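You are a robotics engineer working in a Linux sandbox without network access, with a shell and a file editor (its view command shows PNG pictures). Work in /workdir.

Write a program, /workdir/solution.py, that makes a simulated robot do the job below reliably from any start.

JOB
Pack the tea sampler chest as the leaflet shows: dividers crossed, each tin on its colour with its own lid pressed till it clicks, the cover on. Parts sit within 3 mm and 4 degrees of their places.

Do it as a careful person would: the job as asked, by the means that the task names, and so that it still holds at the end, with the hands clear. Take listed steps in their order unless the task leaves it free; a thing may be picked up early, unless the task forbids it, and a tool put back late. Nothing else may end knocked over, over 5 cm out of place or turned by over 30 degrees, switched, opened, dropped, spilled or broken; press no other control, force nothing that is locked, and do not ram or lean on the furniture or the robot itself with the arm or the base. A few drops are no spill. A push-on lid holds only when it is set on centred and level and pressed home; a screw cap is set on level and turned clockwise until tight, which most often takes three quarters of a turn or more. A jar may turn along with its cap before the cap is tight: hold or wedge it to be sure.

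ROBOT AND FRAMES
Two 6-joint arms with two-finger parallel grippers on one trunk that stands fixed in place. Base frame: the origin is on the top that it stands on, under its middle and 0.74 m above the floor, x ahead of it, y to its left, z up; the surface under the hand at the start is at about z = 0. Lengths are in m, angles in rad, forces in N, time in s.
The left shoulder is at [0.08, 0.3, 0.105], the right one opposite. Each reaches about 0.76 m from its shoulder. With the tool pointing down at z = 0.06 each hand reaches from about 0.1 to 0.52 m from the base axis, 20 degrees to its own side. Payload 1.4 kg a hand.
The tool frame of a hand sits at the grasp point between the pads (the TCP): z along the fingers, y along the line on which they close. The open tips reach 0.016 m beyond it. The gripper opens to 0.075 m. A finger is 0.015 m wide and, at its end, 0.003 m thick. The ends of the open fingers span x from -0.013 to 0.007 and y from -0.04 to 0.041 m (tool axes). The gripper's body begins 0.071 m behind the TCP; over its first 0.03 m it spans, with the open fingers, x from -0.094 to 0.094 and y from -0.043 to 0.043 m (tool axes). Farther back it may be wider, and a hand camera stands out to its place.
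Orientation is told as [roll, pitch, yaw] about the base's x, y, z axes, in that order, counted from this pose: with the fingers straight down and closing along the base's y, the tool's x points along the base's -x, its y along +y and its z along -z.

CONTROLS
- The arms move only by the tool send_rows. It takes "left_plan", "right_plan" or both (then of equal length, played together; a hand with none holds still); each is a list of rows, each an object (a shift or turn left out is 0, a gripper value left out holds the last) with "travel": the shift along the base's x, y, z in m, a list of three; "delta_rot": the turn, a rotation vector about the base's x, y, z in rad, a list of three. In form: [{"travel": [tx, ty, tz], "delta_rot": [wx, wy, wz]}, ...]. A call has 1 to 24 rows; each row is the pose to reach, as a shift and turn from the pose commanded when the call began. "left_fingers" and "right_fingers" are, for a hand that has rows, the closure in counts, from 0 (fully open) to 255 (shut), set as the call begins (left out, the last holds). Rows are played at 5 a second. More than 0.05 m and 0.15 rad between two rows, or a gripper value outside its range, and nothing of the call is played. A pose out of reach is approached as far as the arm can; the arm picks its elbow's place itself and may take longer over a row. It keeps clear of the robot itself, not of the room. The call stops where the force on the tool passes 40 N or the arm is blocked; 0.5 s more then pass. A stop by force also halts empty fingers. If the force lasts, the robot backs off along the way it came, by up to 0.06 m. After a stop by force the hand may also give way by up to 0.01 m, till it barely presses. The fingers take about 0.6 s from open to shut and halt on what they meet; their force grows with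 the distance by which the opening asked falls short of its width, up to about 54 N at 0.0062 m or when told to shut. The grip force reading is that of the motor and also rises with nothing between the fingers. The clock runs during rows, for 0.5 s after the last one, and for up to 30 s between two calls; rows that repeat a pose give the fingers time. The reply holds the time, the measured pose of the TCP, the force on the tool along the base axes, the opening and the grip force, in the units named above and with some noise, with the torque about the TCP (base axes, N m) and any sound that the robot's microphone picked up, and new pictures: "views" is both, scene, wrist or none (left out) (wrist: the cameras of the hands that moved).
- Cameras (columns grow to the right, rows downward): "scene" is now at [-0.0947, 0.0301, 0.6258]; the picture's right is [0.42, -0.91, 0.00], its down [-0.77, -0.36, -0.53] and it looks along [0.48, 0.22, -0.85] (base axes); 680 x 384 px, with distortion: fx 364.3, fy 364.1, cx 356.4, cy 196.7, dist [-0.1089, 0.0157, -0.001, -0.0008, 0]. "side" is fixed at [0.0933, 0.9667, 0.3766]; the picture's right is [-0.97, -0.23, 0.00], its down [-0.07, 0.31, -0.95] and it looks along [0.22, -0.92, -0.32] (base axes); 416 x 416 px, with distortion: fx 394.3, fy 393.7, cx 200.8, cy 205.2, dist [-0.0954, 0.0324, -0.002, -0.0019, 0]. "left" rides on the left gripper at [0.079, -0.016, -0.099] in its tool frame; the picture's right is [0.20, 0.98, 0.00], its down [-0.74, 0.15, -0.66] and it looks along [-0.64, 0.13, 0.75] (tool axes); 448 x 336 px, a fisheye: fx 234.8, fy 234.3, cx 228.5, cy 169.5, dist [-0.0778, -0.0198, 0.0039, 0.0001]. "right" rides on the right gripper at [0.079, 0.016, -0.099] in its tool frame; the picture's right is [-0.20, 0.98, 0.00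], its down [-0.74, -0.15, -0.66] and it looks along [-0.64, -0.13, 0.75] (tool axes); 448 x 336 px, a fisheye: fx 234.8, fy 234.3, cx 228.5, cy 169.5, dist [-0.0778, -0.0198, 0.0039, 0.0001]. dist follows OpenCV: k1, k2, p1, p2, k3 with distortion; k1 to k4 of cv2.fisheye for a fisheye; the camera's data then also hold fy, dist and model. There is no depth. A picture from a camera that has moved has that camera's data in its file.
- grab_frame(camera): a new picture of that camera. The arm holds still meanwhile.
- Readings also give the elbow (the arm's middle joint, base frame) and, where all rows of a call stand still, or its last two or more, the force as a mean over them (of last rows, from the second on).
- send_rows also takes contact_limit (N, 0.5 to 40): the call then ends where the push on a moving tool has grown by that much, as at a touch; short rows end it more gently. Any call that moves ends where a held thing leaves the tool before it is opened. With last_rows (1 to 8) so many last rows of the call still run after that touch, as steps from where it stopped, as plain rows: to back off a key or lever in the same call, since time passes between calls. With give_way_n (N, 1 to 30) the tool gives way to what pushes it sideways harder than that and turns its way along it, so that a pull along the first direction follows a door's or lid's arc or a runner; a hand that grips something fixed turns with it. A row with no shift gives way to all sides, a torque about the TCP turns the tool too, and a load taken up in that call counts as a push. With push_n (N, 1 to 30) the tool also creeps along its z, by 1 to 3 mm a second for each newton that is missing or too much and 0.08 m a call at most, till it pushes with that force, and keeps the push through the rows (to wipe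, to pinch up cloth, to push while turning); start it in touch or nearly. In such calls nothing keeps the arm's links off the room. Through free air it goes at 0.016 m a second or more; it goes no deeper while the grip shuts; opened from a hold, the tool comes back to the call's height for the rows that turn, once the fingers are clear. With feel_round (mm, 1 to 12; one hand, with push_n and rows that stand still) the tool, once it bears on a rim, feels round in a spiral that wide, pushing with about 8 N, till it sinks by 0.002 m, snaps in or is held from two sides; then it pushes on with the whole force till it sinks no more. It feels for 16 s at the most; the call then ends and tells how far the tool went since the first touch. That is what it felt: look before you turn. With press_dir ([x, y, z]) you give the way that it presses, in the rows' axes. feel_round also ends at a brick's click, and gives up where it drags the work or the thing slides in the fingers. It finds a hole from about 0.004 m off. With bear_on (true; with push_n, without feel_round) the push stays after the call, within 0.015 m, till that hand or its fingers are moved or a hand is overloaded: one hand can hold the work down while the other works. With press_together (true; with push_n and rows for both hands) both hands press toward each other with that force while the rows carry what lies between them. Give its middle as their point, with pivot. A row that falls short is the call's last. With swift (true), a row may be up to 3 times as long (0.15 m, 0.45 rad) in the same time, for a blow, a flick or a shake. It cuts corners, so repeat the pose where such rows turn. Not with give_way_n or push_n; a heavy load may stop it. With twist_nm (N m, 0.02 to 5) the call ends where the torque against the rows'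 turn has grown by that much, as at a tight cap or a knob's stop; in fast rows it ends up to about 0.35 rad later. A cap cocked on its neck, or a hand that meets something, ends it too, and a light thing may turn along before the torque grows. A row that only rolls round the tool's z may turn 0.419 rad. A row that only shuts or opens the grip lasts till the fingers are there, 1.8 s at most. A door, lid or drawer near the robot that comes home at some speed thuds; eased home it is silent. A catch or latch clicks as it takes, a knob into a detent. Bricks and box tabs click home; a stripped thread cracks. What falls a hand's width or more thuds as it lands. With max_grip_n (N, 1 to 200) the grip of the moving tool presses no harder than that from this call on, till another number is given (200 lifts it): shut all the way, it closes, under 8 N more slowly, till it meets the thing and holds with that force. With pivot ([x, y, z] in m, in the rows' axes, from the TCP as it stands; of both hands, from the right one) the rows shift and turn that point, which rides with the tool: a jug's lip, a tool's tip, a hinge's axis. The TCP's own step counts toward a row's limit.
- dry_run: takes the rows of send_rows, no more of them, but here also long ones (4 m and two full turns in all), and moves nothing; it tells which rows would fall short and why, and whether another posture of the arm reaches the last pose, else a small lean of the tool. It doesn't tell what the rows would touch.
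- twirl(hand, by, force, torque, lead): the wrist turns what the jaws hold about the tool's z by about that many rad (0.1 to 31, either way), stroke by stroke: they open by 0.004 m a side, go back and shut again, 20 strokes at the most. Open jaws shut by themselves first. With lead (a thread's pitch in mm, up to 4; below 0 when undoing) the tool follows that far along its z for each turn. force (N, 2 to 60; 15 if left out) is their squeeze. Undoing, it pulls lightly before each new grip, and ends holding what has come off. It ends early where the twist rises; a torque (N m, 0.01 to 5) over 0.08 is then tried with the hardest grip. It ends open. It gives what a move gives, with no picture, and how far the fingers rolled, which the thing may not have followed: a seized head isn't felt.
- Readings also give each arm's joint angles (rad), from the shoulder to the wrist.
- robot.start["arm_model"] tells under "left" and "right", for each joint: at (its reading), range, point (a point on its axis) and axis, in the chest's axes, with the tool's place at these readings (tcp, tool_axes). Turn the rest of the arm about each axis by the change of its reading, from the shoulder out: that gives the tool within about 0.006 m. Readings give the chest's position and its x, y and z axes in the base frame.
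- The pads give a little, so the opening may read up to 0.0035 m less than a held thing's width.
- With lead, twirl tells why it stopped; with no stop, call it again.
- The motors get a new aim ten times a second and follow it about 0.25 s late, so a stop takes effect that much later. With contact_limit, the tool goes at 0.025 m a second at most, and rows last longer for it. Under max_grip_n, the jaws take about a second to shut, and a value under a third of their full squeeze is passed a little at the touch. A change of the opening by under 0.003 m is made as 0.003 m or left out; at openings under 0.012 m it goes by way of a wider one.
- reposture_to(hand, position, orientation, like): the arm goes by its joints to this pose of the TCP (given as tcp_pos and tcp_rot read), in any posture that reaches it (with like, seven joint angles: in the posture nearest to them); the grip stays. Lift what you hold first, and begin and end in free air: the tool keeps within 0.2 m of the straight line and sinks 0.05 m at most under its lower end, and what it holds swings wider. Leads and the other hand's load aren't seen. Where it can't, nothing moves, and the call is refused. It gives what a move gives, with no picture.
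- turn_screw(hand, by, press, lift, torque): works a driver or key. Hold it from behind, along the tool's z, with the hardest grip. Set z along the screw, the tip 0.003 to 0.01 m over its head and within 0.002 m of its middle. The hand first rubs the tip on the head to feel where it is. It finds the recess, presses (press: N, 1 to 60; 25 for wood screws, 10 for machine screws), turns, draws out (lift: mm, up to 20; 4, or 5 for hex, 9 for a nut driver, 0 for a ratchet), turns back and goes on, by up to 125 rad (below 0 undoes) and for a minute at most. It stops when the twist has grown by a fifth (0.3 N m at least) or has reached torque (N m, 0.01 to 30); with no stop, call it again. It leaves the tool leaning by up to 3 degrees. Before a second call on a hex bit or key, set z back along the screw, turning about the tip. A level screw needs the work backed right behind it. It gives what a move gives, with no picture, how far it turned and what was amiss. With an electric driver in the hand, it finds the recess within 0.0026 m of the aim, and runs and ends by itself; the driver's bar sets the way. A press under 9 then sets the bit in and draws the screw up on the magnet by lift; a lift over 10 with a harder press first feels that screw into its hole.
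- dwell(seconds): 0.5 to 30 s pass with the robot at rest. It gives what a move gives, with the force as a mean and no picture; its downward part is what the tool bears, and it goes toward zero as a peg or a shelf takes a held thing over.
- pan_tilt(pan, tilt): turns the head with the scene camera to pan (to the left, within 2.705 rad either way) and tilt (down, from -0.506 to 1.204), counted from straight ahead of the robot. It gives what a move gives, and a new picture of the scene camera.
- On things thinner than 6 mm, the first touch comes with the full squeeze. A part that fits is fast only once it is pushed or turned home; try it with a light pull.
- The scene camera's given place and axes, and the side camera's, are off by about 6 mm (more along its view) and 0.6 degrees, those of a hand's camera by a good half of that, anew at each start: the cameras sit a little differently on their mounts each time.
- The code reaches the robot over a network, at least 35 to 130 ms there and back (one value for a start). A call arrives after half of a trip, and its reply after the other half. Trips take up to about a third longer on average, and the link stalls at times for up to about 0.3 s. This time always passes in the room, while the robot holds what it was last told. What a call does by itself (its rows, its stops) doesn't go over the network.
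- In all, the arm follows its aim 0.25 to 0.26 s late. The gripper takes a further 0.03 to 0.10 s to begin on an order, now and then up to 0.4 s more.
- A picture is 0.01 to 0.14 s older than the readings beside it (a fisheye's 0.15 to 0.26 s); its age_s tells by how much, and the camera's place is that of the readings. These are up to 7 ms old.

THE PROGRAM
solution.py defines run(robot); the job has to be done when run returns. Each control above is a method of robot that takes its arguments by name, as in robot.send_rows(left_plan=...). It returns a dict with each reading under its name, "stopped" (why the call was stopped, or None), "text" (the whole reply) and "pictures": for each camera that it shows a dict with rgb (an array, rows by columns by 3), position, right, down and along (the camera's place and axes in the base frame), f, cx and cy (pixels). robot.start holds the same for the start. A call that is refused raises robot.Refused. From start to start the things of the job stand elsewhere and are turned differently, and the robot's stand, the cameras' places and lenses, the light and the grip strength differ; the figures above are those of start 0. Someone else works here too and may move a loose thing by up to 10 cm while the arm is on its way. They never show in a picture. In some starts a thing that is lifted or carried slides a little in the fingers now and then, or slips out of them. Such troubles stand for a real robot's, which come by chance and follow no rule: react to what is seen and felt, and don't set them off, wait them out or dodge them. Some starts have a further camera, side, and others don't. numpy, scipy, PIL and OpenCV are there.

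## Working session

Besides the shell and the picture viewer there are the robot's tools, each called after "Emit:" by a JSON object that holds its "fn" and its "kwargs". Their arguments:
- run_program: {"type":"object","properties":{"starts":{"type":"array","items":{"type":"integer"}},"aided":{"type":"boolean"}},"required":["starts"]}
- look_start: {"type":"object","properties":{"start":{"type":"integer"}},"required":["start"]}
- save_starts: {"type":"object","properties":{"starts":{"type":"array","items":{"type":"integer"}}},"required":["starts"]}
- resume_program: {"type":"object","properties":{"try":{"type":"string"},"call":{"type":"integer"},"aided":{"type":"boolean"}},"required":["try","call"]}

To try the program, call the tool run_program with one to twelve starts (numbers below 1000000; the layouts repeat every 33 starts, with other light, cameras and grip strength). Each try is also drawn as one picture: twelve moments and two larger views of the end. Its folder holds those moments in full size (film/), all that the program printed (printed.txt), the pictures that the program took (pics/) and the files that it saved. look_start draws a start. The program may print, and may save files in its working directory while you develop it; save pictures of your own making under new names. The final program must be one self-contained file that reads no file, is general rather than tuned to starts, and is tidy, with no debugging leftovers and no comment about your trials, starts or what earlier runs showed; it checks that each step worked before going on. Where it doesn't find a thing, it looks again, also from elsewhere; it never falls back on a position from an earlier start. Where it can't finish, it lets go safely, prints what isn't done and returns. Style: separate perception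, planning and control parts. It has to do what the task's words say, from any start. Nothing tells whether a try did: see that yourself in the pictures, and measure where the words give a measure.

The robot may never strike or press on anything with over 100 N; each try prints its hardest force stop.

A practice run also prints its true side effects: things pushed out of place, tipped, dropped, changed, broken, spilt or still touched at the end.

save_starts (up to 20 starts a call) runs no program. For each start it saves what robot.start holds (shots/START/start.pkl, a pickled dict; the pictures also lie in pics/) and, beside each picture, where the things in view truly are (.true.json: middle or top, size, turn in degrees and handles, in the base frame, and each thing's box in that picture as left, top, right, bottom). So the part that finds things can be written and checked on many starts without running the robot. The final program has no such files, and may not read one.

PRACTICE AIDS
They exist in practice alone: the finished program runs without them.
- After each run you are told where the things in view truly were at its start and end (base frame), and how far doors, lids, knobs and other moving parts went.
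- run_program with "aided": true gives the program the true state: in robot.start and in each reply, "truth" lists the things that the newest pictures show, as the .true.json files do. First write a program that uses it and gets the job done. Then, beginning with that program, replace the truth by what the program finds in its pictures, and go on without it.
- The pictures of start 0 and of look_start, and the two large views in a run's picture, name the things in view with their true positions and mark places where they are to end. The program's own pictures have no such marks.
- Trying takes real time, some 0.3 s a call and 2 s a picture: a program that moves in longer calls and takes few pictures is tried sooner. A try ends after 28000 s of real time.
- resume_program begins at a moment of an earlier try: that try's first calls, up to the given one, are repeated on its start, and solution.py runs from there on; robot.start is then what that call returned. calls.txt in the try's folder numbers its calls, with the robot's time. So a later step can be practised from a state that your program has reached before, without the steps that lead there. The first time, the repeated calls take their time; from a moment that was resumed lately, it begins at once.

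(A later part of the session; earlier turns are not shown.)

Emit:
{"fn": "run_program", "kwargs": {"starts": [81,91,92,93,94,95,96,97,98,99,100,101], "aided": true}}

```text
start 81: the program ran to its end; ended at 610 s after 436 calls; force stops 0; side effects: none; picture: runs/040_start81/film.png
truly, at the start (base frame, m): sampler chest middle [0.32, 0.115, 0.021], turned 89.0 degrees; dark divider middle [0.141, 0.236, 0.025], turned -85.0 degrees; pale divider middle [0.193, 0.241, 0.025], turned -85.0 degrees; red tea tin middle [0.326, -0.051, 0.029], turned -166.0 degrees; yellow tea tin middle [0.225, -0.028, 0.029], turned -80.0 degrees; green tea tin middle [0.53, -0.168, 0.029], turned -136.0 degrees; blue tea tin middle [0.15, 0.118, 0.029], turned 170.0 degrees; chest cover middle [0.398, 0.324, 0.035], turned -94.0 degrees; red tin lid middle [0.463, 0.016, 0.008], turned -179.0 degrees; yellow tin lid middle [0.367, -0.27, 0.008], turned 39.0 degrees; green tin lid middle [0.238, -0.183, 0.008], turned 90.0 degrees; blue tin lid middle [0.27, -0.27, 0.008], turned -12.0 degrees; divider block middle [0.167, 0.239, 0.01], turned -85.0 degrees; leaflet middle [0.633, 0.112, 0.133], turned -97.0 degrees
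truly, at the end (base frame, m): sampler chest middle [0.32, 0.115, 0.021], turned 89.0 degrees; dark divider middle [0.319, 0.115, 0.025], turned -91.0 degrees; pale divider middle [0.319, 0.115, 0.025], turned -1.0 degrees; red tea tin middle [0.289, 0.084, 0.037], turned -122.0 degrees; yellow tea tin middle [0.289, 0.147, 0.037], turned -96.0 degrees; green tea tin middle [0.349, 0.081, 0.037], turned -122.0 degrees; blue tea tin middle [0.351, 0.147, 0.037], turned -100.0 degrees; chest cover middle [0.319, 0.116, 0.065], turned -91.0 degrees; red tin lid middle [0.289, 0.084, 0.063], turned 150.0 degrees; yellow tin lid middle [0.289, 0.147, 0.063], turned 95.0 degrees; green tin lid middle [0.349, 0.081, 0.063], turned 104.0 degrees; blue tin lid middle [0.351, 0.147, 0.063], turned 33.0 degrees; divider block middle [0.166, 0.238, 0.01], turned -84.0 degrees
The yellow lid: a pose is out of the right arm's reach.
tins off r 1.2 y 1.5 g 1.4 b 0.4
calls 435 looks 143 cpu 49 t 609.6

start 91: the program ran to its end; ended at 564 s after 400 calls; force stops 0; side effects: none; picture: runs/040_start91/film.png
truly, at the start (base frame, m): sampler chest middle [0.303, -0.05, 0.021], turned -87.0 degrees; dark divider middle [0.119, 0.116, 0.025], turned -114.0 degrees; pale divider middle [0.166, 0.094, 0.025], turned -114.0 degrees; red tea tin middle [0.283, -0.218, 0.029], turned 54.0 degrees; yellow tea tin middle [0.381, -0.23, 0.029], turned 145.0 degrees; green tea tin middle [0.306, -0.408, 0.029], turned 107.0 degrees; blue tea tin middle [0.418, -0.357, 0.029], turned -26.0 degrees; chest cover middle [0.385, 0.202, 0.035], turned -101.0 degrees; red tin lid middle [0.455, -0.063, 0.008], turned -96.0 degrees; yellow tin lid middle [0.14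, -0.422, 0.008], turned -3.0 degrees; green tin lid middle [0.134, -0.124, 0.008], turned 135.0 degrees; blue tin lid middle [0.174, -0.279, 0.008], turned 35.0 degrees; leaflet middle [0.617, -0.09, 0.133], turned -94.0 degrees; divider block middle [0.143, 0.105, 0.01], turned -114.0 degrees
truly, at the end (base frame, m): sampler chest middle [0.303, -0.05, 0.021], turned -87.0 degrees; dark divider middle [0.303, -0.05, 0.025], turned -87.0 degrees; pale divider middle [0.303, -0.05, 0.025], turned -177.0 degrees; red tea tin middle [0.333, -0.016, 0.037], turned 58.0 degrees; yellow tea tin middle [0.335, -0.081, 0.037], turned -168.0 degrees; green tea tin middle [0.271, -0.02, 0.037], turned 154.0 degrees; blue tea tin middle [0.274, -0.085, 0.037], turned 37.0 degrees; chest cover middle [0.303, -0.05, 0.065], turned -87.0 degrees; red tin lid middle [0.333, -0.016, 0.063], turned -93.0 degrees; yellow tin lid middle [0.335, -0.081, 0.063], turned 45.0 degrees; green tin lid middle [0.271, -0.02, 0.063], turned 138.0 degrees; blue tin lid middle [0.274, -0.085, 0.063], turned -156.0 degrees; divider block middle [0.141, 0.106, 0.01], turned -115.0 degrees
tins off r 1.1 y 0.4 g 1.2 b 0.7
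calls 399 looks 143 cpu 50 t 563.8

start 92: the program ran to its end; ended at 510 s after 390 calls; force stops 0; side effects: none; picture: runs/040_start92/film.png
truly, at the start (base frame, m): sampler chest middle [0.312, -0.134, 0.021], turned -92.0 degrees; dark divider middle [0.177, 0.089, 0.025], turned -105.0 degrees; pale divider middle [0.227, 0.076, 0.025], turned -105.0 degrees; red tea tin middle [0.254, -0.474, 0.029], turned -137.0 degrees; yellow tea tin middle [0.346, -0.375, 0.029], turned -117.0 degrees; green tea tin middle [0.474, -0.133, 0.029], turned -179.0 degrees; blue tea tin middle [0.159, -0.247, 0.029], turned 102.0 degrees; chest cover middle [0.416, 0.074, 0.035], turned -100.0 degrees; red tin lid middle [0.161, -0.082, 0.008], turned -86.0 degrees; yellow tin lid middle [0.127, -0.551, 0.008], turned 82.0 degrees; green tin lid middle [0.483, -0.398, 0.008], turned -110.0 degrees; blue tin lid middle [0.068, -0.466, 0.008], turned -152.0 degrees; leaflet middle [0.635, -0.12, 0.133], turned -87.0 degrees; divider block middle [0.202, 0.083, 0.01], turned -105.0 degrees
truly, at the end (base frame, m): sampler chest middle [0.312, -0.134, 0.021], turned -92.0 degrees; dark divider middle [0.312, -0.135, 0.025], turned -92.0 degrees; pale divider middle [0.312, -0.135, 0.025], turned 178.0 degrees; red tea tin middle [0.344, -0.103, 0.037], turned -80.0 degrees; yellow tea tin middle [0.342, -0.169, 0.037], turned -29.0 degrees; green tea tin middle [0.282, -0.1, 0.037], turned -165.0 degrees; blue tea tin middle [0.28, -0.165, 0.037], turned 69.0 degrees; chest cover middle [0.313, -0.134, 0.065], turned -92.0 degrees; red tin lid middle [0.344, -0.103, 0.063], turned -102.0 degrees; yellow tin lid middle [0.342, -0.169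, 0.063], turned -161.0 degrees; green tin lid middle [0.282, -0.1, 0.063], turned -67.0 degrees; blue tin lid middle [0.28, -0.165, 0.063], turned 9.0 degrees; divider block middle [0.202, 0.083, 0.01], turned -105.0 degrees
tins off r 0.7 y 1.3 g 0.5 b 0.7
calls 389 looks 132 cpu 44 t 510.0

start 93: the program ran to its end; ended at 752 s after 512 calls; force stops 0; side effects: none; picture: runs/040_start93/film.png
truly, at the start (base frame, m): sampler chest middle [0.226, 0.155, 0.021], turned -179.0 degrees; dark divider middle [0.181, 0.319, 0.025], turned -62.0 degrees; pale divider middle [0.227, 0.344, 0.025], turned -62.0 degrees; red tea tin middle [0.269, -0.068, 0.029], turned 71.0 degrees; yellow tea tin middle [0.155, -0.038, 0.029], turned 59.0 degrees; green tea tin middle [0.411, 0.097, 0.029], turned 179.0 degrees; blue tea tin middle [0.225, -0.15, 0.029], turned 179.0 degrees; chest cover middle [0.388, 0.333, 0.035], turned -98.0 degrees; red tin lid middle [0.361, -0.104, 0.008], turned -99.0 degrees; yellow tin lid middle [0.329, -0.186, 0.008], turned 95.0 degrees; green tin lid middle [0.47, -0.22, 0.008], turned -178.0 degrees; blue tin lid middle [0.264, -0.273, 0.008], turned -89.0 degrees; divider block middle [0.204, 0.332, 0.01], turned -62.0 degrees; leaflet middle [0.612, 0.049, 0.133], turned -82.0 degrees
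truly, at the end (base frame, m): sampler chest middle [0.226, 0.155, 0.021], turned -179.0 degrees; dark divider middle [0.227, 0.155, 0.025], turned 1.0 degrees; pale divider middle [0.227, 0.155, 0.025], turned -88.0 degrees; red tea tin middle [0.259, 0.125, 0.037], turned 58.0 degrees; yellow tea tin middle [0.194, 0.124, 0.037], turned 148.0 degrees; green tea tin middle [0.259, 0.186, 0.037], turned 136.0 degrees; blue tea tin middle [0.194, 0.185, 0.037], turned 135.0 degrees; chest cover middle [0.225, 0.156, 0.065], turned -179.0 degrees; red tin lid middle [0.259, 0.125, 0.063], turned -82.0 degrees; yellow tin lid middle [0.194, 0.124, 0.063], turned 111.0 degrees; green tin lid middle [0.259, 0.186, 0.063], turned -146.0 degrees; blue tin lid middle [0.194, 0.185, 0.063], turned -11.0 degrees; divider block middle [0.201, 0.33, 0.01], turned -62.0 degrees
The yellow tin: stopped in row 5 (left hand): the held thing left the tool; the commanded pose is now the measured one.
The blue lid: the right arm cannot get down to it.
The blue lid: it did not click.
tins off r 0.3 y 0.4 g 0.9 b 1.3
calls 511 looks 170 cpu 82 t 751.9

start 94: the program ran to its end; ended at 557 s after 416 calls; force stops 0; side effects: none; picture: runs/040_start94/film.png
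truly, at the start (base frame, m): sampler chest middle [0.235, 0.139, 0.021], turned -16.0 degrees; dark divider middle [0.21, 0.358, 0.025], turned -98.0 degrees; pale divider middle [0.262, 0.351, 0.025], turned -98.0 degrees; red tea tin middle [0.076, -0.09, 0.029], turned 150.0 degrees; yellow tea tin middle [0.251, -0.054, 0.029], turned 163.0 degrees; green tea tin middle [0.349, -0.246, 0.029], turned -32.0 degrees; blue tea tin middle [0.483, -0.128, 0.029], turned 35.0 degrees; chest cover middle [0.389, 0.37, 0.035], turned -94.0 degrees; red tin lid middle [0.439, 0.233, 0.008], turned -167.0 degrees; yellow tin lid middle [0.149, -0.212, 0.008], turned -4.0 degrees; green tin lid middle [0.437, 0.024, 0.008], turned -76.0 degrees; blue tin lid middle [0.406, 0.148, 0.008], turned 12.0 degrees; divider block middle [0.236, 0.354, 0.01], turned -98.0 degrees; leaflet middle [0.642, 0.164, 0.133], turned -83.0 degrees
truly, at the end (base frame, m): sampler chest middle [0.235, 0.139, 0.021], turned -16.0 degrees; dark divider middle [0.234, 0.139, 0.025], turned 164.0 degrees; pale divider middle [0.235, 0.139, 0.025], turned 75.0 degrees; red tea tin middle [0.212, 0.177, 0.037], turned -136.0 degrees; yellow tea tin middle [0.273, 0.16, 0.037], turned -168.0 degrees; green tea tin middle [0.195, 0.118, 0.037], turned 27.0 degrees; blue tea tin middle [0.257, 0.101, 0.037], turned 32.0 degrees; chest cover middle [0.234, 0.14, 0.065], turned 164.0 degrees; red tin lid middle [0.212, 0.177, 0.063], turned 178.0 degrees; yellow tin lid middle [0.273, 0.16, 0.063], turned 40.0 degrees; green tin lid middle [0.195, 0.118, 0.063], turned -106.0 degrees; blue tin lid middle [0.257, 0.101, 0.063], turned -19.0 degrees; divider block middle [0.232, 0.355, 0.01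], turned -97.0 degrees
tins off r 0.6 y 2.0 g 0.5 b 1.2
calls 415 looks 143 cpu 47 t 556.5

start 95: the program ran to its end; ended at 535 s after 391 calls; force stops 0; side effects: none; picture: runs/040_start95/film.png
truly, at the start (base frame, m): sampler chest middle [0.383, 0.04, 0.021], turned 82.0 degrees; dark divider middle [0.162, 0.177, 0.025], turned -72.0 degrees; pale divider middle [0.212, 0.193, 0.025], turned -72.0 degrees; red tea tin middle [0.25, -0.405, 0.029], turned 52.0 degrees; yellow tea tin middle [0.233, 0.034, 0.029], turned 131.0 degrees; green tea tin middle [0.432, -0.136, 0.029], turned 175.0 degrees; blue tea tin middle [0.131, 0.039, 0.029], turned 73.0 degrees; chest cover middle [0.392, 0.285, 0.035], turned -70.0 degrees; red tin lid middle [0.349, -0.234, 0.008], turned 64.0 degrees; yellow tin lid middle [0.085, -0.139, 0.008], turned 156.0 degrees; green tin lid middle [0.445, -0.332, 0.008], turned 175.0 degrees; blue tin lid middle [0.327, -0.141, 0.008], turned 180.0 degrees; divider block middle [0.187, 0.185, 0.01], turned -72.0 degrees; leaflet middle [0.648, 0.074, 0.133], turned -84.0 degrees
truly, at the end (base frame, m): sampler chest middle [0.383, 0.04, 0.021], turned 82.0 degrees; dark divider middle [0.383, 0.04, 0.025], turned -98.0 degrees; pale divider middle [0.382, 0.04, 0.025], turned 172.0 degrees; red tea tin middle [0.348, 0.011, 0.037], turned 148.0 degrees; yellow tea tin middle [0.357, 0.076, 0.037], turned 138.0 degrees; green tea tin middle [0.408, 0.004, 0.037], turned 152.0 degrees; blue tea tin middle [0.419, 0.069, 0.037], turned 95.0 degrees; chest cover middle [0.382, 0.042, 0.065], turned -98.0 degrees; red tin lid middle [0.348, 0.011, 0.063], turned 86.0 degrees; yellow tin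 lid middle [0.357, 0.076, 0.063], turned -152.0 degrees; green tin lid middle [0.408, 0.004, 0.063], turned -149.0 degrees; blue tin lid middle [0.419, 0.069, 0.063], turned -173.0 degrees
tins off r 0.8 y 0.7 g 1.1 b 1.3
calls 390 looks 132 cpu 45 t 535.2

start 96: the program ran to its end; ended at 523 s after 371 calls; force stops 0; side effects: none; picture: runs/040_start96/film.png
truly, at the start (base frame, m): sampler chest middle [0.31, 0.046, 0.021], turned -88.0 degrees; dark divider middle [0.202, 0.259, 0.025], turned -74.0 degrees; pale divider middle [0.252, 0.273, 0.025], turned -74.0 degrees; red tea tin middle [0.425, -0.125, 0.029], turned -147.0 degrees; yellow tea tin middle [0.292, -0.315, 0.029], turned -3.0 degrees; green tea tin middle [0.505, -0.311, 0.029], turned -154.0 degrees; blue tea tin middle [0.312, -0.113, 0.029], turned -140.0 degrees; chest cover middle [0.424, 0.252, 0.035], turned -86.0 degrees; red tin lid middle [0.207, -0.21, 0.008], turned 150.0 degrees; yellow tin lid middle [0.455, 0.094, 0.008], turned 119.0 degrees; green tin lid middle [0.144, 0.083, 0.008], turned -87.0 degrees; blue tin lid middle [0.092, -0.087, 0.008], turned -158.0 degrees; divider block middle [0.227, 0.266, 0.01], turned -74.0 degrees; leaflet middle [0.637, 0.123, 0.133], turned -96.0 degrees
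truly, at the end (base frame, m): sampler chest middle [0.31, 0.046, 0.021], turned -88.0 degrees; dark divider middle [0.309, 0.047, 0.025], turned -88.0 degrees; pale divider middle [0.31, 0.046, 0.025], turned 2.0 degrees; red tea tin middle [0.339, 0.079, 0.037], turned -115.0 degrees; yellow tea tin middle [0.341, 0.014, 0.037], turned 73.0 degrees; green tea tin middle [0.277, 0.077, 0.037], turned -122.0 degrees; blue tea tin middle [0.28, 0.012, 0.037], turned -123.0 degrees; chest cover middle [0.31, 0.046, 0.065], turned -88.0 degrees; red tin lid middle [0.339, 0.079, 0.063], turned -163.0 degrees; yellow tin lid middle [0.341, 0.014, 0.063], turned 106.0 degrees; green tin lid middle [0.277, 0.077, 0.063], turned -70.0 degrees; blue tin lid middle [0.28, 0.012, 0.063], turned -96.0 degrees; divider block middle [0.224, 0.265, 0.01], turned -74.0 degrees
tins off r 1.0 y 0.9 g 1.3 b 0.5
calls 370 looks 131 cpu 45 t 523.0

start 97: the program ran to its end; ended at 640 s after 439 calls; force stops 0; side effects: none; picture: runs/040_start97/film.png
truly, at the start (base frame, m): sampler chest middle [0.371, 0.144, 0.021], turned 171.0 degrees; dark divider middle [0.156, 0.339, 0.025], turned -81.0 degrees; pale divider middle [0.207, 0.347, 0.025], turned -81.0 degrees; red tea tin middle [0.036, -0.093, 0.029], turned 3.0 degrees; yellow tea tin middle [0.187, 0.215, 0.029], turned 172.0 degrees; green tea tin middle [0.308, -0.058, 0.029], turned -154.0 degrees; blue tea tin middle [0.16, 0.014, 0.029], turned -13.0 degrees; chest cover middle [0.38, 0.381, 0.035], turned -178.0 degrees; red tin lid middle [0.351, -0.165, 0.008], turned 76.0 degrees; yellow tin lid middle [0.181, -0.068, 0.008], turned -73.0 degrees; green tin lid middle [0.294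, -0.295, 0.008], turned 108.0 degrees; blue tin lid middle [0.442, -0.106, 0.008], turned 70.0 degrees; leaflet middle [0.605, 0.207, 0.133], turned -82.0 degrees; divider block middle [0.181, 0.343, 0.01], turned -81.0 degrees
truly, at the end (base frame, m): sampler chest middle [0.371, 0.144, 0.021], turned 171.0 degrees; dark divider middle [0.371, 0.144, 0.025], turned 171.0 degrees; pale divider middle [0.37, 0.144, 0.025], turned 81.0 degrees; red tea tin middle [0.397, 0.107, 0.037], turned -21.0 degrees; yellow tea tin middle [0.334, 0.118, 0.037], turned 148.0 degrees; green tea tin middle [0.407, 0.17, 0.037], turned -163.0 degrees; blue tea tin middle [0.344, 0.179, 0.037], turned 8.0 degrees; chest cover middle [0.37, 0.144, 0.065], turned 171.0 degrees; red tin lid middle [0.397, 0.107, 0.063], turned 82.0 degrees; yellow tin lid middle [0.334, 0.118, 0.063], turned -52.0 degrees; green tin lid middle [0.407, 0.17, 0.063], turned 143.0 degrees; blue tin lid middle [0.344, 0.179, 0.063], turned 61.0 degrees; divider block middle [0.179, 0.343, 0.01], turned -81.0 degrees
tins off r 2.2 y 0.8 g 1.4 b 0.7
calls 438 looks 151 cpu 52 t 639.4

start 98: the program ran to its end; ended at 523 s after 387 calls; force stops 0; side effects: none; picture: runs/040_start98/film.png
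truly, at the start (base frame, m): sampler chest middle [0.342, 0.163, 0.021], turned -85.0 degrees; dark divider middle [0.204, 0.381, 0.025], turned -88.0 degrees; pale divider middle [0.256, 0.382, 0.025], turned -88.0 degrees; red tea tin middle [0.216, -0.186, 0.029], turned 16.0 degrees; yellow tea tin middle [0.154, 0.239, 0.029], turned 80.0 degrees; green tea tin middle [0.277, -0.027, 0.029], turned -85.0 degrees; blue tea tin middle [0.199, -0.007, 0.029], turned -94.0 degrees; chest cover middle [0.379, 0.346, 0.035], turned -89.0 degrees; red tin lid middle [0.468, -0.124, 0.008], turned -17.0 degrees; yellow tin lid middle [0.172, 0.11, 0.008], turned 33.0 degrees; green tin lid middle [0.413, -0.035, 0.008], turned 117.0 degrees; blue tin lid middle [0.331, -0.254, 0.008], turned -24.0 degrees; divider block middle [0.23, 0.382, 0.01], turned -88.0 degrees; leaflet middle [0.62, 0.235, 0.133], turned -78.0 degrees
truly, at the end (base frame, m): sampler chest middle [0.342, 0.163, 0.021], turned -85.0 degrees; dark divider middle [0.342, 0.164, 0.025], turned 95.0 degrees; pale divider middle [0.342, 0.163, 0.025], turned -175.0 degrees; red tea tin middle [0.369, 0.199, 0.037], turned 96.0 degrees; yellow tea tin middle [0.375, 0.133, 0.037], turned 55.0 degrees; green tea tin middle [0.309, 0.193, 0.037], turned -36.0 degrees; blue tea tin middle [0.314, 0.128, 0.037], turned -58.0 degrees; chest cover middle [0.343, 0.163, 0.065], turned -86.0 degrees; red tin lid middle [0.369, 0.199, 0.063], turned 4.0 degrees; yellow tin lid middle [0.375, 0.133, 0.063], turned 54.0 degrees; green tin lid middle [0.309, 0.193, 0.063], turned -164.0 degrees; blue tin lid middle [0.314, 0.128, 0.063], turned 11.0 degrees; divider block middle [0.227, 0.381, 0.01],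 turned -87.0 degrees
tins off r 1.0 y 0.5 g 0.5 b 0.4
calls 386 looks 134 cpu 46 t 522.9

start 99: the program ran to its end; ended at 494 s after 365 calls; force stops 0; side effects: none; picture: runs/040_start99/film.png
truly, at the start (base frame, m): sampler chest middle [0.388, 0.226, 0.021], turned -175.0 degrees; dark divider middle [0.194, 0.392, 0.025], turned -77.0 degrees; pale divider middle [0.245, 0.403, 0.025], turned -77.0 degrees; red tea tin middle [0.313, 0.021, 0.029], turned -108.0 degrees; yellow tea tin middle [0.114, 0.123, 0.029], turned -78.0 degrees; green tea tin middle [0.506, -0.082, 0.029], turned -102.0 degrees; blue tea tin middle [0.213, 0.045, 0.029], turned -101.0 degrees; chest cover middle [0.426, 0.446, 0.035], turned 93.0 degrees; red tin lid middle [0.41, 0.062, 0.008], turned 56.0 degrees; yellow tin lid middle [0.401, -0.082, 0.008], turned 84.0 degrees; green tin lid middle [0.217, -0.045, 0.008], turned 137.0 degrees; blue tin lid middle [0.208, -0.152, 0.008], turned -8.0 degrees; divider block middle [0.22, 0.398, 0.01], turned -77.0 degrees; leaflet middle [0.631, 0.185, 0.133], turned -92.0 degrees
truly, at the end (base frame, m): sampler chest middle [0.388, 0.226, 0.021], turned -175.0 degrees; dark divider middle [0.388, 0.226, 0.025], turned -175.0 degrees; pale divider middle [0.388, 0.226, 0.025], turned 95.0 degrees; red tea tin middle [0.422, 0.198, 0.037], turned -73.0 degrees; yellow tea tin middle [0.359, 0.192, 0.037], turned -43.0 degrees; green tea tin middle [0.418, 0.26, 0.037], turned -112.0 degrees; blue tea tin middle [0.352, 0.254, 0.037], turned -81.0 degrees; chest cover middle [0.387, 0.226, 0.065], turned 5.0 degrees; red tin lid middle [0.422, 0.198, 0.063], turned 46.0 degrees; yellow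 tin lid middle [0.359, 0.192, 0.063], turned 89.0 degrees; green tin lid middle [0.418, 0.26, 0.063], turned -113.0 degrees; blue tin lid middle [0.352, 0.254, 0.063], turned 42.0 degrees; divider block middle [0.217, 0.397, 0.01], turned -77.0 degrees
tins off r 1.3 y 1.1 g 0.5 b 0.7
calls 364 looks 132 cpu 43 t 494.0

start 100: the program ran to its end; ended at 642 s after 451 calls; force stops 0; side effects: none; picture: runs/040_start100/film.png
truly, at the start (base frame, m): sampler chest middle [0.398, 0.083, 0.021], turned -92.0 degrees; dark divider middle [0.198, 0.288, 0.025], turned -70.0 degrees; pale divider middle [0.247, 0.306, 0.025], turned -70.0 degrees; red tea tin middle [0.222, 0.169, 0.029], turned -162.0 degrees; yellow tea tin middle [0.267, -0.217, 0.029], turned 11.0 degrees; green tea tin middle [0.172, -0.029, 0.029], turned -14.0 degrees; blue tea tin middle [0.098, -0.171, 0.029], turned 172.0 degrees; chest cover middle [0.383, 0.311, 0.035], turned -101.0 degrees; red tin lid middle [0.37, -0.112, 0.008], turned -28.0 degrees; yellow tin lid middle [0.357, -0.346, 0.008], turned -55.0 degrees; green tin lid middle [0.402, -0.252, 0.008], turned -137.0 degrees; blue tin lid middle [0.523, -0.133, 0.008], turned -132.0 degrees; divider block middle [0.223, 0.297, 0.01], turned -70.0 degrees; leaflet middle [0.63, 0.161, 0.133], turned -85.0 degrees
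truly, at the end (base frame, m): sampler chest middle [0.398, 0.083, 0.021], turned -92.0 degrees; dark divider middle [0.397, 0.083, 0.025], turned -92.0 degrees; pale divider middle [0.398, 0.083, 0.025], turned -2.0 degrees; red tea tin middle [0.428, 0.115, 0.037], turned -134.0 degrees; yellow tea tin middle [0.428, 0.048, 0.037], turned 87.0 degrees; green tea tin middle [0.368, 0.117, 0.037], turned 44.0 degrees; blue tea tin middle [0.366, 0.051, 0.037], turned -175.0 degrees; chest cover middle [0.397, 0.084, 0.065], turned -92.0 degrees; red tin lid middle [0.428, 0.115, 0.063], turned -14.0 degrees; yellow tin lid middle [0.428, 0.048, 0.063], turned 3.0 degrees; green tin lid middle [0.368, 0.117, 0.063], turned -108.0 degrees; blue tin lid middle [0.366, 0.051, 0.063], turned -104.0 degrees; divider block middle [0.219, 0.296, 0.01], turned -70.0 degrees
The yellow tin: stopped in row 10 (right hand): the held thing left the tool; the commanded pose is now the measured one.
The blue tin: the left arm cannot get down to it.
tins off r 1.9 y 1.3 g 0.5 b 0.4
calls 450 looks 141 cpu 52 t 641.5

start 101: the program ran to its end; ended at 554 s after 405 calls; force stops 0; side effects: none; picture: runs/040_start101/film.png
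truly, at the start (base frame, m): sampler chest middle [0.317, 0.031, 0.021], turned -89.0 degrees; dark divider middle [0.196, 0.234, 0.025], turned -113.0 degrees; pale divider middle [0.244, 0.214, 0.025], turned -113.0 degrees; red tea tin middle [0.428, -0.176, 0.029], turned -4.0 degrees; yellow tea tin middle [0.25, -0.129, 0.029], turned 175.0 degrees; green tea tin middle [0.151, 0.034, 0.029], turned 106.0 degrees; blue tea tin middle [0.44, 0.009, 0.029], turned -172.0 degrees; chest cover middle [0.388, 0.257, 0.035], turned -81.0 degrees; red tin lid middle [0.451, 0.114, 0.008], turned 31.0 degrees; yellow tin lid middle [0.352, -0.101, 0.008], turned -94.0 degrees; green tin lid middle [0.107, -0.162, 0.008], turned -44.0 degrees; blue tin lid middle [0.45, -0.075, 0.008], turned -107.0 degrees; divider block middle [0.22, 0.224, 0.01], turned -113.0 degrees; leaflet middle [0.622, 0.097, 0.133], turned -96.0 degrees
truly, at the end (base frame, m): sampler chest middle [0.316, 0.031, 0.021], turned -89.0 degrees; dark divider middle [0.316, 0.031, 0.025], turned -89.0 degrees; pale divider middle [0.316, 0.03, 0.025], turned -180.0 degrees; red tea tin middle [0.346, 0.063, 0.037], turned 57.0 degrees; yellow tea tin middle [0.348, -0.001, 0.037], turned -154.0 degrees; green tea tin middle [0.285, 0.064, 0.037], turned 167.0 degrees; blue tea tin middle [0.285, -0.001, 0.037], turned -171.0 degrees; chest cover middle [0.317, 0.03, 0.065], turned -90.0 degrees; red tin lid middle [0.346, 0.063, 0.063], turned 16.0 degrees; yellow tin lid middle [0.348, -0.001, 0.063], turned -108.0 degrees; green tin lid middle [0.285, 0.064, 0.063], turned -43.0 degrees; blue tin lid middle [0.285, -0.001, 0.063], turned -91.0 degrees; divider block middle [0.222,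 0.223, 0.01], turned -113.0 degrees
tins off r 1.3 y 0.7 g 0.9 b 1.5
calls 404 looks 136 cpu 52 t 553.5
```

```bash
cd /workdir; for s in 81 93 100; do echo == $s; grep -v ' home \| look \|truth' runs/040_start$s/notes.txt | grep -B7 -A6 'SETBACK' | cut -c1-200; done; grep -c resync runs/04*/notes.txt runs/039*/notes.txt | grep -v ':0'; grep -h TEXT runs/04*/notes.txt runs/039*/notes.txt | sed 's/.*TEXT//' | sed 's/[0-9.]\+/N/g' | sort | uniq -c | sort -rn | cut -c1-200
```

```text
== 81
[241/80]   push 8 [0.6, -1.1, 8.2] [ 0.3 -0.1 15.7]
[242/80]   push 12 [0.4, -1.4, 11.7] [-0.  -0.1 15.3]
[243/80]       TEXT heard: snap
[246/81]   pressed True [-0.5  1.1  0. ] [-0.   0.  47.8]
[246/81] yellow lid right 20 1.0 seat [0.  0.  6.5] 0 0
[259/85]   grip miss [-0.7 -0.4 -1.  -0.   0.3 -0. ]
[264/86]       resync [ -1.9  26.6 -42.5  27.7   5.4   1.2]
[266/88] SETBACK The yellow lid a pose is out of the right arm's reach
[274/92]   set [-0.  -0.7 -0.2] [ 0.  -0.7 -0.  -0.6  0.3 -0.3]
[274/92]   down [ 0.  -0.7 -0.  -0.6  0.3 -0.3]
[278/93]   left [ 0.  -0.6  0.   0.   0.   0. ] False
[278/93] yellow lid left 20 1.0 seat [-0.   0.   6.5] 0 0
[289/97]   grip miss [ 0.6 -0.4 -0.7 -0.3 -0.   0.1]
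[301/102]   aim [-0.4 -0.1 13.2] [-0.4  0.4 13.1  0.2  0.2  0.2]
== 93
[92/36]   set [ 0.6 -0.7 -0.4] [ 1.1 -0.5 -0.5 -0.1 -0.   0.4]
[95/37]   set [ 0.2 -0.3  0.1] [-0.5 -0.2 -0.5  0.1  0.2  0.2]
[95/37]   down [-0.5 -0.2 -0.5  0.1  0.2  0.2]
[99/38]   left [-0.5  0.2  0.   0.   0.  -0. ] False
[99/38] yellow tin left 10 2.0 seat [ 0. -0. 42.] 0 0
[108/42]   grip miss [ 0.2 -1.3  1.  -0.3 -0.1  0. ]
[113/43]       TEXT heard: thud | stopped in row 5 (left hand): the held thing left the tool; the commanded pose is now the measured one
[113/43] SETBACK The yellow tin stopped in row 5 (left hand): the held thing left the tool; the commanded pose is now the measured one
[119/44]   survey []
[119/44] yellow tin right 95 6.4 spot [ 0.  0. 27.] 90 90
[128/48]   grip miss [ 0.6  0.4  0.5  0.  -0.7 -0.5]
[140/53]   set [ 1.3 -0.6 -0. ] [ 1.6 -0.2 -1.4 -0.2 -0.2  0.1]
[140/53]   down [ 1.6 -0.2 -1.4 -0.2 -0.2  0.1]
[144/54]   left [ 1.5 -1.7 -1.5  0.   0.  -0. ] False
--
[403/139]   push 8 [-0.2, 0.8, 7.1] [-1.1  0.2 16. ]
[404/139]   push 12 [-0.1, -0.1, 11.3] [-1.3  0.7 15.4]
[405/139]   push 16 [0.6, -0.2, 15.5] [-1.9  1.1 14.1]
[406/139]       TEXT heard: snap
[409/140]   pressed True [-0.4  0.1  0. ] [-0.   0.  47.8]
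[409/140] blue lid right 30 2.3 seat [0.  0.  6.5] 0 0
[415/142]       dry right hand would fall short: row 2, 3, 4, 5 (row 2: the arm would meet the robot's body; short by 0.012 m and 0.017 rad; another posture of the arm re
[415/142] SETBACK The blue lid the right arm cannot get down to it
[415/142] blue lid right 30 3.6 seat [0.  0.  6.5] 0 0
[423/146]   grip miss [-0.5 -0.2  0.1  0.1  0.   0.1]
[436/151]   aim [-0.2  0.6 13.7] [-0.6  0.1 12.8 -0.1  0.1  0.1]
[437/151]   lower 2 [-0.7 -0.1  2.5 -0.2  0.2  0.1]
[438/151]   lower -3 [-0.5  0.6  0.8 -0.1  0.2  0.1]
[438/151]   down [-0.5  0.6  0.8 -0.1  0.2  0.1]
[442/152]   left [ 0. -0.  1.  0. -0. -0.] False
[451/153]       dry left hand would fall short: row 1 (row 1: the arm would meet the robot's body; short by 0.036 m and 0.122 rad; no clear posture reaches the last pose 
[452/153]       dry left hand would fall short: row 1 (row 1: the arm would meet the robot's body; short by 0.02 m and 0.07 rad; no clear posture reaches the last pose fr
[453/153]       dry left hand would fall short: row 1 (row 1: the arm would meet the robot's body; short by 0.004 m and 0.017 rad; no clear posture reaches the last pose 
[457/154]   pressed False [ 1.  -0.2  0. ] [ 0.   0.  48.8]
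[457/154] SETBACK The blue lid it did not click
[469/155]   push 8 [-1.4, -0.8, 7.6] [ 0.5  0.3 16.3]
[470/155]   push 12 [0.4, -0.4, 12.2] [-0.8  0.4 15.1]
[471/155]   push 16 [-1.0, 0.2, 17.3] [-2.7  0.5 14. ]
[472/155]       TEXT heard: snap
[475/156]   pressed True [ 0.5 -0.6  0. ] [-0.   0.  47.7]
[475/156] cover left 10 0.4 seat [ 0.  0. 60.] 0 0
== 100
[97/36]   lower 4 [-0.7  0.3  3.6  0.3  0.5 -0.1]
[103/37]   set [-0.8  0.5 -0.9] [-0.7  0.1 -0.5 -0.   0.1 -0.1]
[103/37]   down [-0.7  0.1 -0.5 -0.   0.1 -0.1]
[107/38]   left [-1.2  0.1  0.   0.   0.   0. ] False
[107/38] yellow tin right 30 4.1 seat [ 0.  0. 42.] 0 0
[119/42]   grip miss [ 0.3  0.2  0.5 -0.1 -0.2 -0.2]
[121/42]       TEXT heard: thud | stopped in row 10 (right hand): the held thing left the tool; the commanded pose is now the measured one
[121/42] SETBACK The yellow tin stopped in row 10 (right hand): the held thing left the tool; the commanded pose is now the measured one
[124/43]   survey []
[124/43] yellow tin right 30 4.3 seat [ 0.  0. 42.] 0 0
[133/47]   grip miss [-0.1  0.4  0.5  0.3 -0.3 -0.3]
[146/52]   aim [ 0.1 -0.7 36.2] [-0.2 -0.7 36.  -0.1  0.   0. ]
[147/52]   lower 26 [-0.6 -1.1 25.6 -0.2  0.1  0. ]
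[148/52]   lower 4 [-0.4 -0.9  5.8 -0.3  0.2  0. ]
--
[180/63]   lower 26 [ 1.8 -1.2 27.7 -0.1 -0.3 -0. ]
[181/63]   lower 4 [ 1.5 -1.   4.4  0.  -0.1 -0. ]
[183/64]   set [ 0.2 -0.3  0.2] [ 0.5 -0.4  0.5  0.1  0.  -0. ]
[183/64]   down [ 0.5 -0.4  0.5  0.1  0.  -0. ]
[187/65]   left [-0.1 -0.3  0.   0.   0.   0. ] False
[187/65] blue tin left 20 4.7 seat [ 0.  0. 42.] 0 0
[191/67]       dry left hand would fall short: row 4 (row 4: the arm would meet the robot's body; short by 0.02 m and 0.017 rad; no clear posture reaches the last pose f
[191/67] SETBACK The blue tin the left arm cannot get down to it
[191/67] blue tin right 20 6.4 seat [ 0.  0. 42.] 0 0
[202/71]   grip miss [ 0.7  0.9  1.2  0.4 -0.2  0.1]
[212/76]   aim [ 0.6 -0.  36.1] [ 0.2 -0.5 36.4 -0.5  0.4 -0.2]
[213/76]   lower 26 [-0.2 -1.  24.4 -0.7  0.6 -0.2]
[214/76]   lower 4 [-0.4 -1.2  3.2 -0.7  0.6 -0.2]
[226/77]   set [ 0.5 -0.1 -1. ] [ 0.5 -0.4 -0.5  0.1 -0.2 -0.2]
runs/040_start100/notes.txt:2
runs/040_start81/notes.txt:1
runs/039_start185/notes.txt:4
runs/039_start81/notes.txt:1
     91  heard: snap
      3  stopped in row N (right hand): the held thing left the tool; the commanded pose is now the measured one
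      2  the left upper arm leant on something, up to N N
      2  stopped in row N (left hand): the held thing left the tool; the commanded pose is now the measured one
      1  heard: thud | stopped in row N (right hand): the held thing left the tool; the commanded pose is now the measured one
      1  heard: thud | stopped in row N (left hand): the held thing left the tool; the commanded pose is now the measured one
      1  heard: snap | stopped in row N (left hand): the arm was blocked (hand on something outside); the commanded pose is now the measured one
```

```bash
cd /workdir; for f in runs/0[1-4]*/notes.txt; do grep -H "SETBACK.*left the tool\|SETBACK.*not in the hand" $f | sed 's/runs.//; s/.notes.txt//; s/SETBACK//; s/(.*//' ; done | awk '{print}' | cut -c1-100; ls runs | wc -l; ls runs/*/notes.txt | wc -l
```

```text
019_start3:[210/75]  red lid stopped in row 6 
019_start7:[213/75]  red lid stopped in row 9 
020_start12:[195/71]  red lid stopped in row 6 
023_start44:[142/49]  The green tin stopped in row 8 
025_start40:[173/55]  The green tin stopped in row 7 
025_start46:[164/59]  The blue tin stopped in row 8 
026_start40:[173/61]  The blue tin stopped in row 10 
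026_start40:[348/116]  The blue tin stopped in row 6 
026_start46:[16/6]  The dark divider stopped in row 9 
026_start74:[108/38]  The yellow tin stopped in row 10 
026_start74:[157/54]  The yellow tin stopped in row 15 
027_start62:[385/128]  The cover stopped in row 8 
027_start62:[400/133]  The cover stopped in row 5 
034_start46:[13/5]  The blue tin stopped in row 5 
035_start68:[99/37]  The yellow tin stopped in row 6 
035_start73:[186/65]  The blue tin stopped in row 11 
035_start78:[170/59]  The blue tin stopped in row 8 
039_start82:[205/76]  The blue tin stopped in row 5 
039_start82:[415/140]  The cover stopped in row 10 
039_start83:[399/128]  The cover stopped in row 6 
039_start87:[104/38]  The yellow tin stopped in row 6 
039_start87:[154/54]  The green tin stopped in row 9 
040_start100:[121/42]  The yellow tin stopped in row 10 
040_start93:[113/43]  The yellow tin stopped in row 5 
152
131
```

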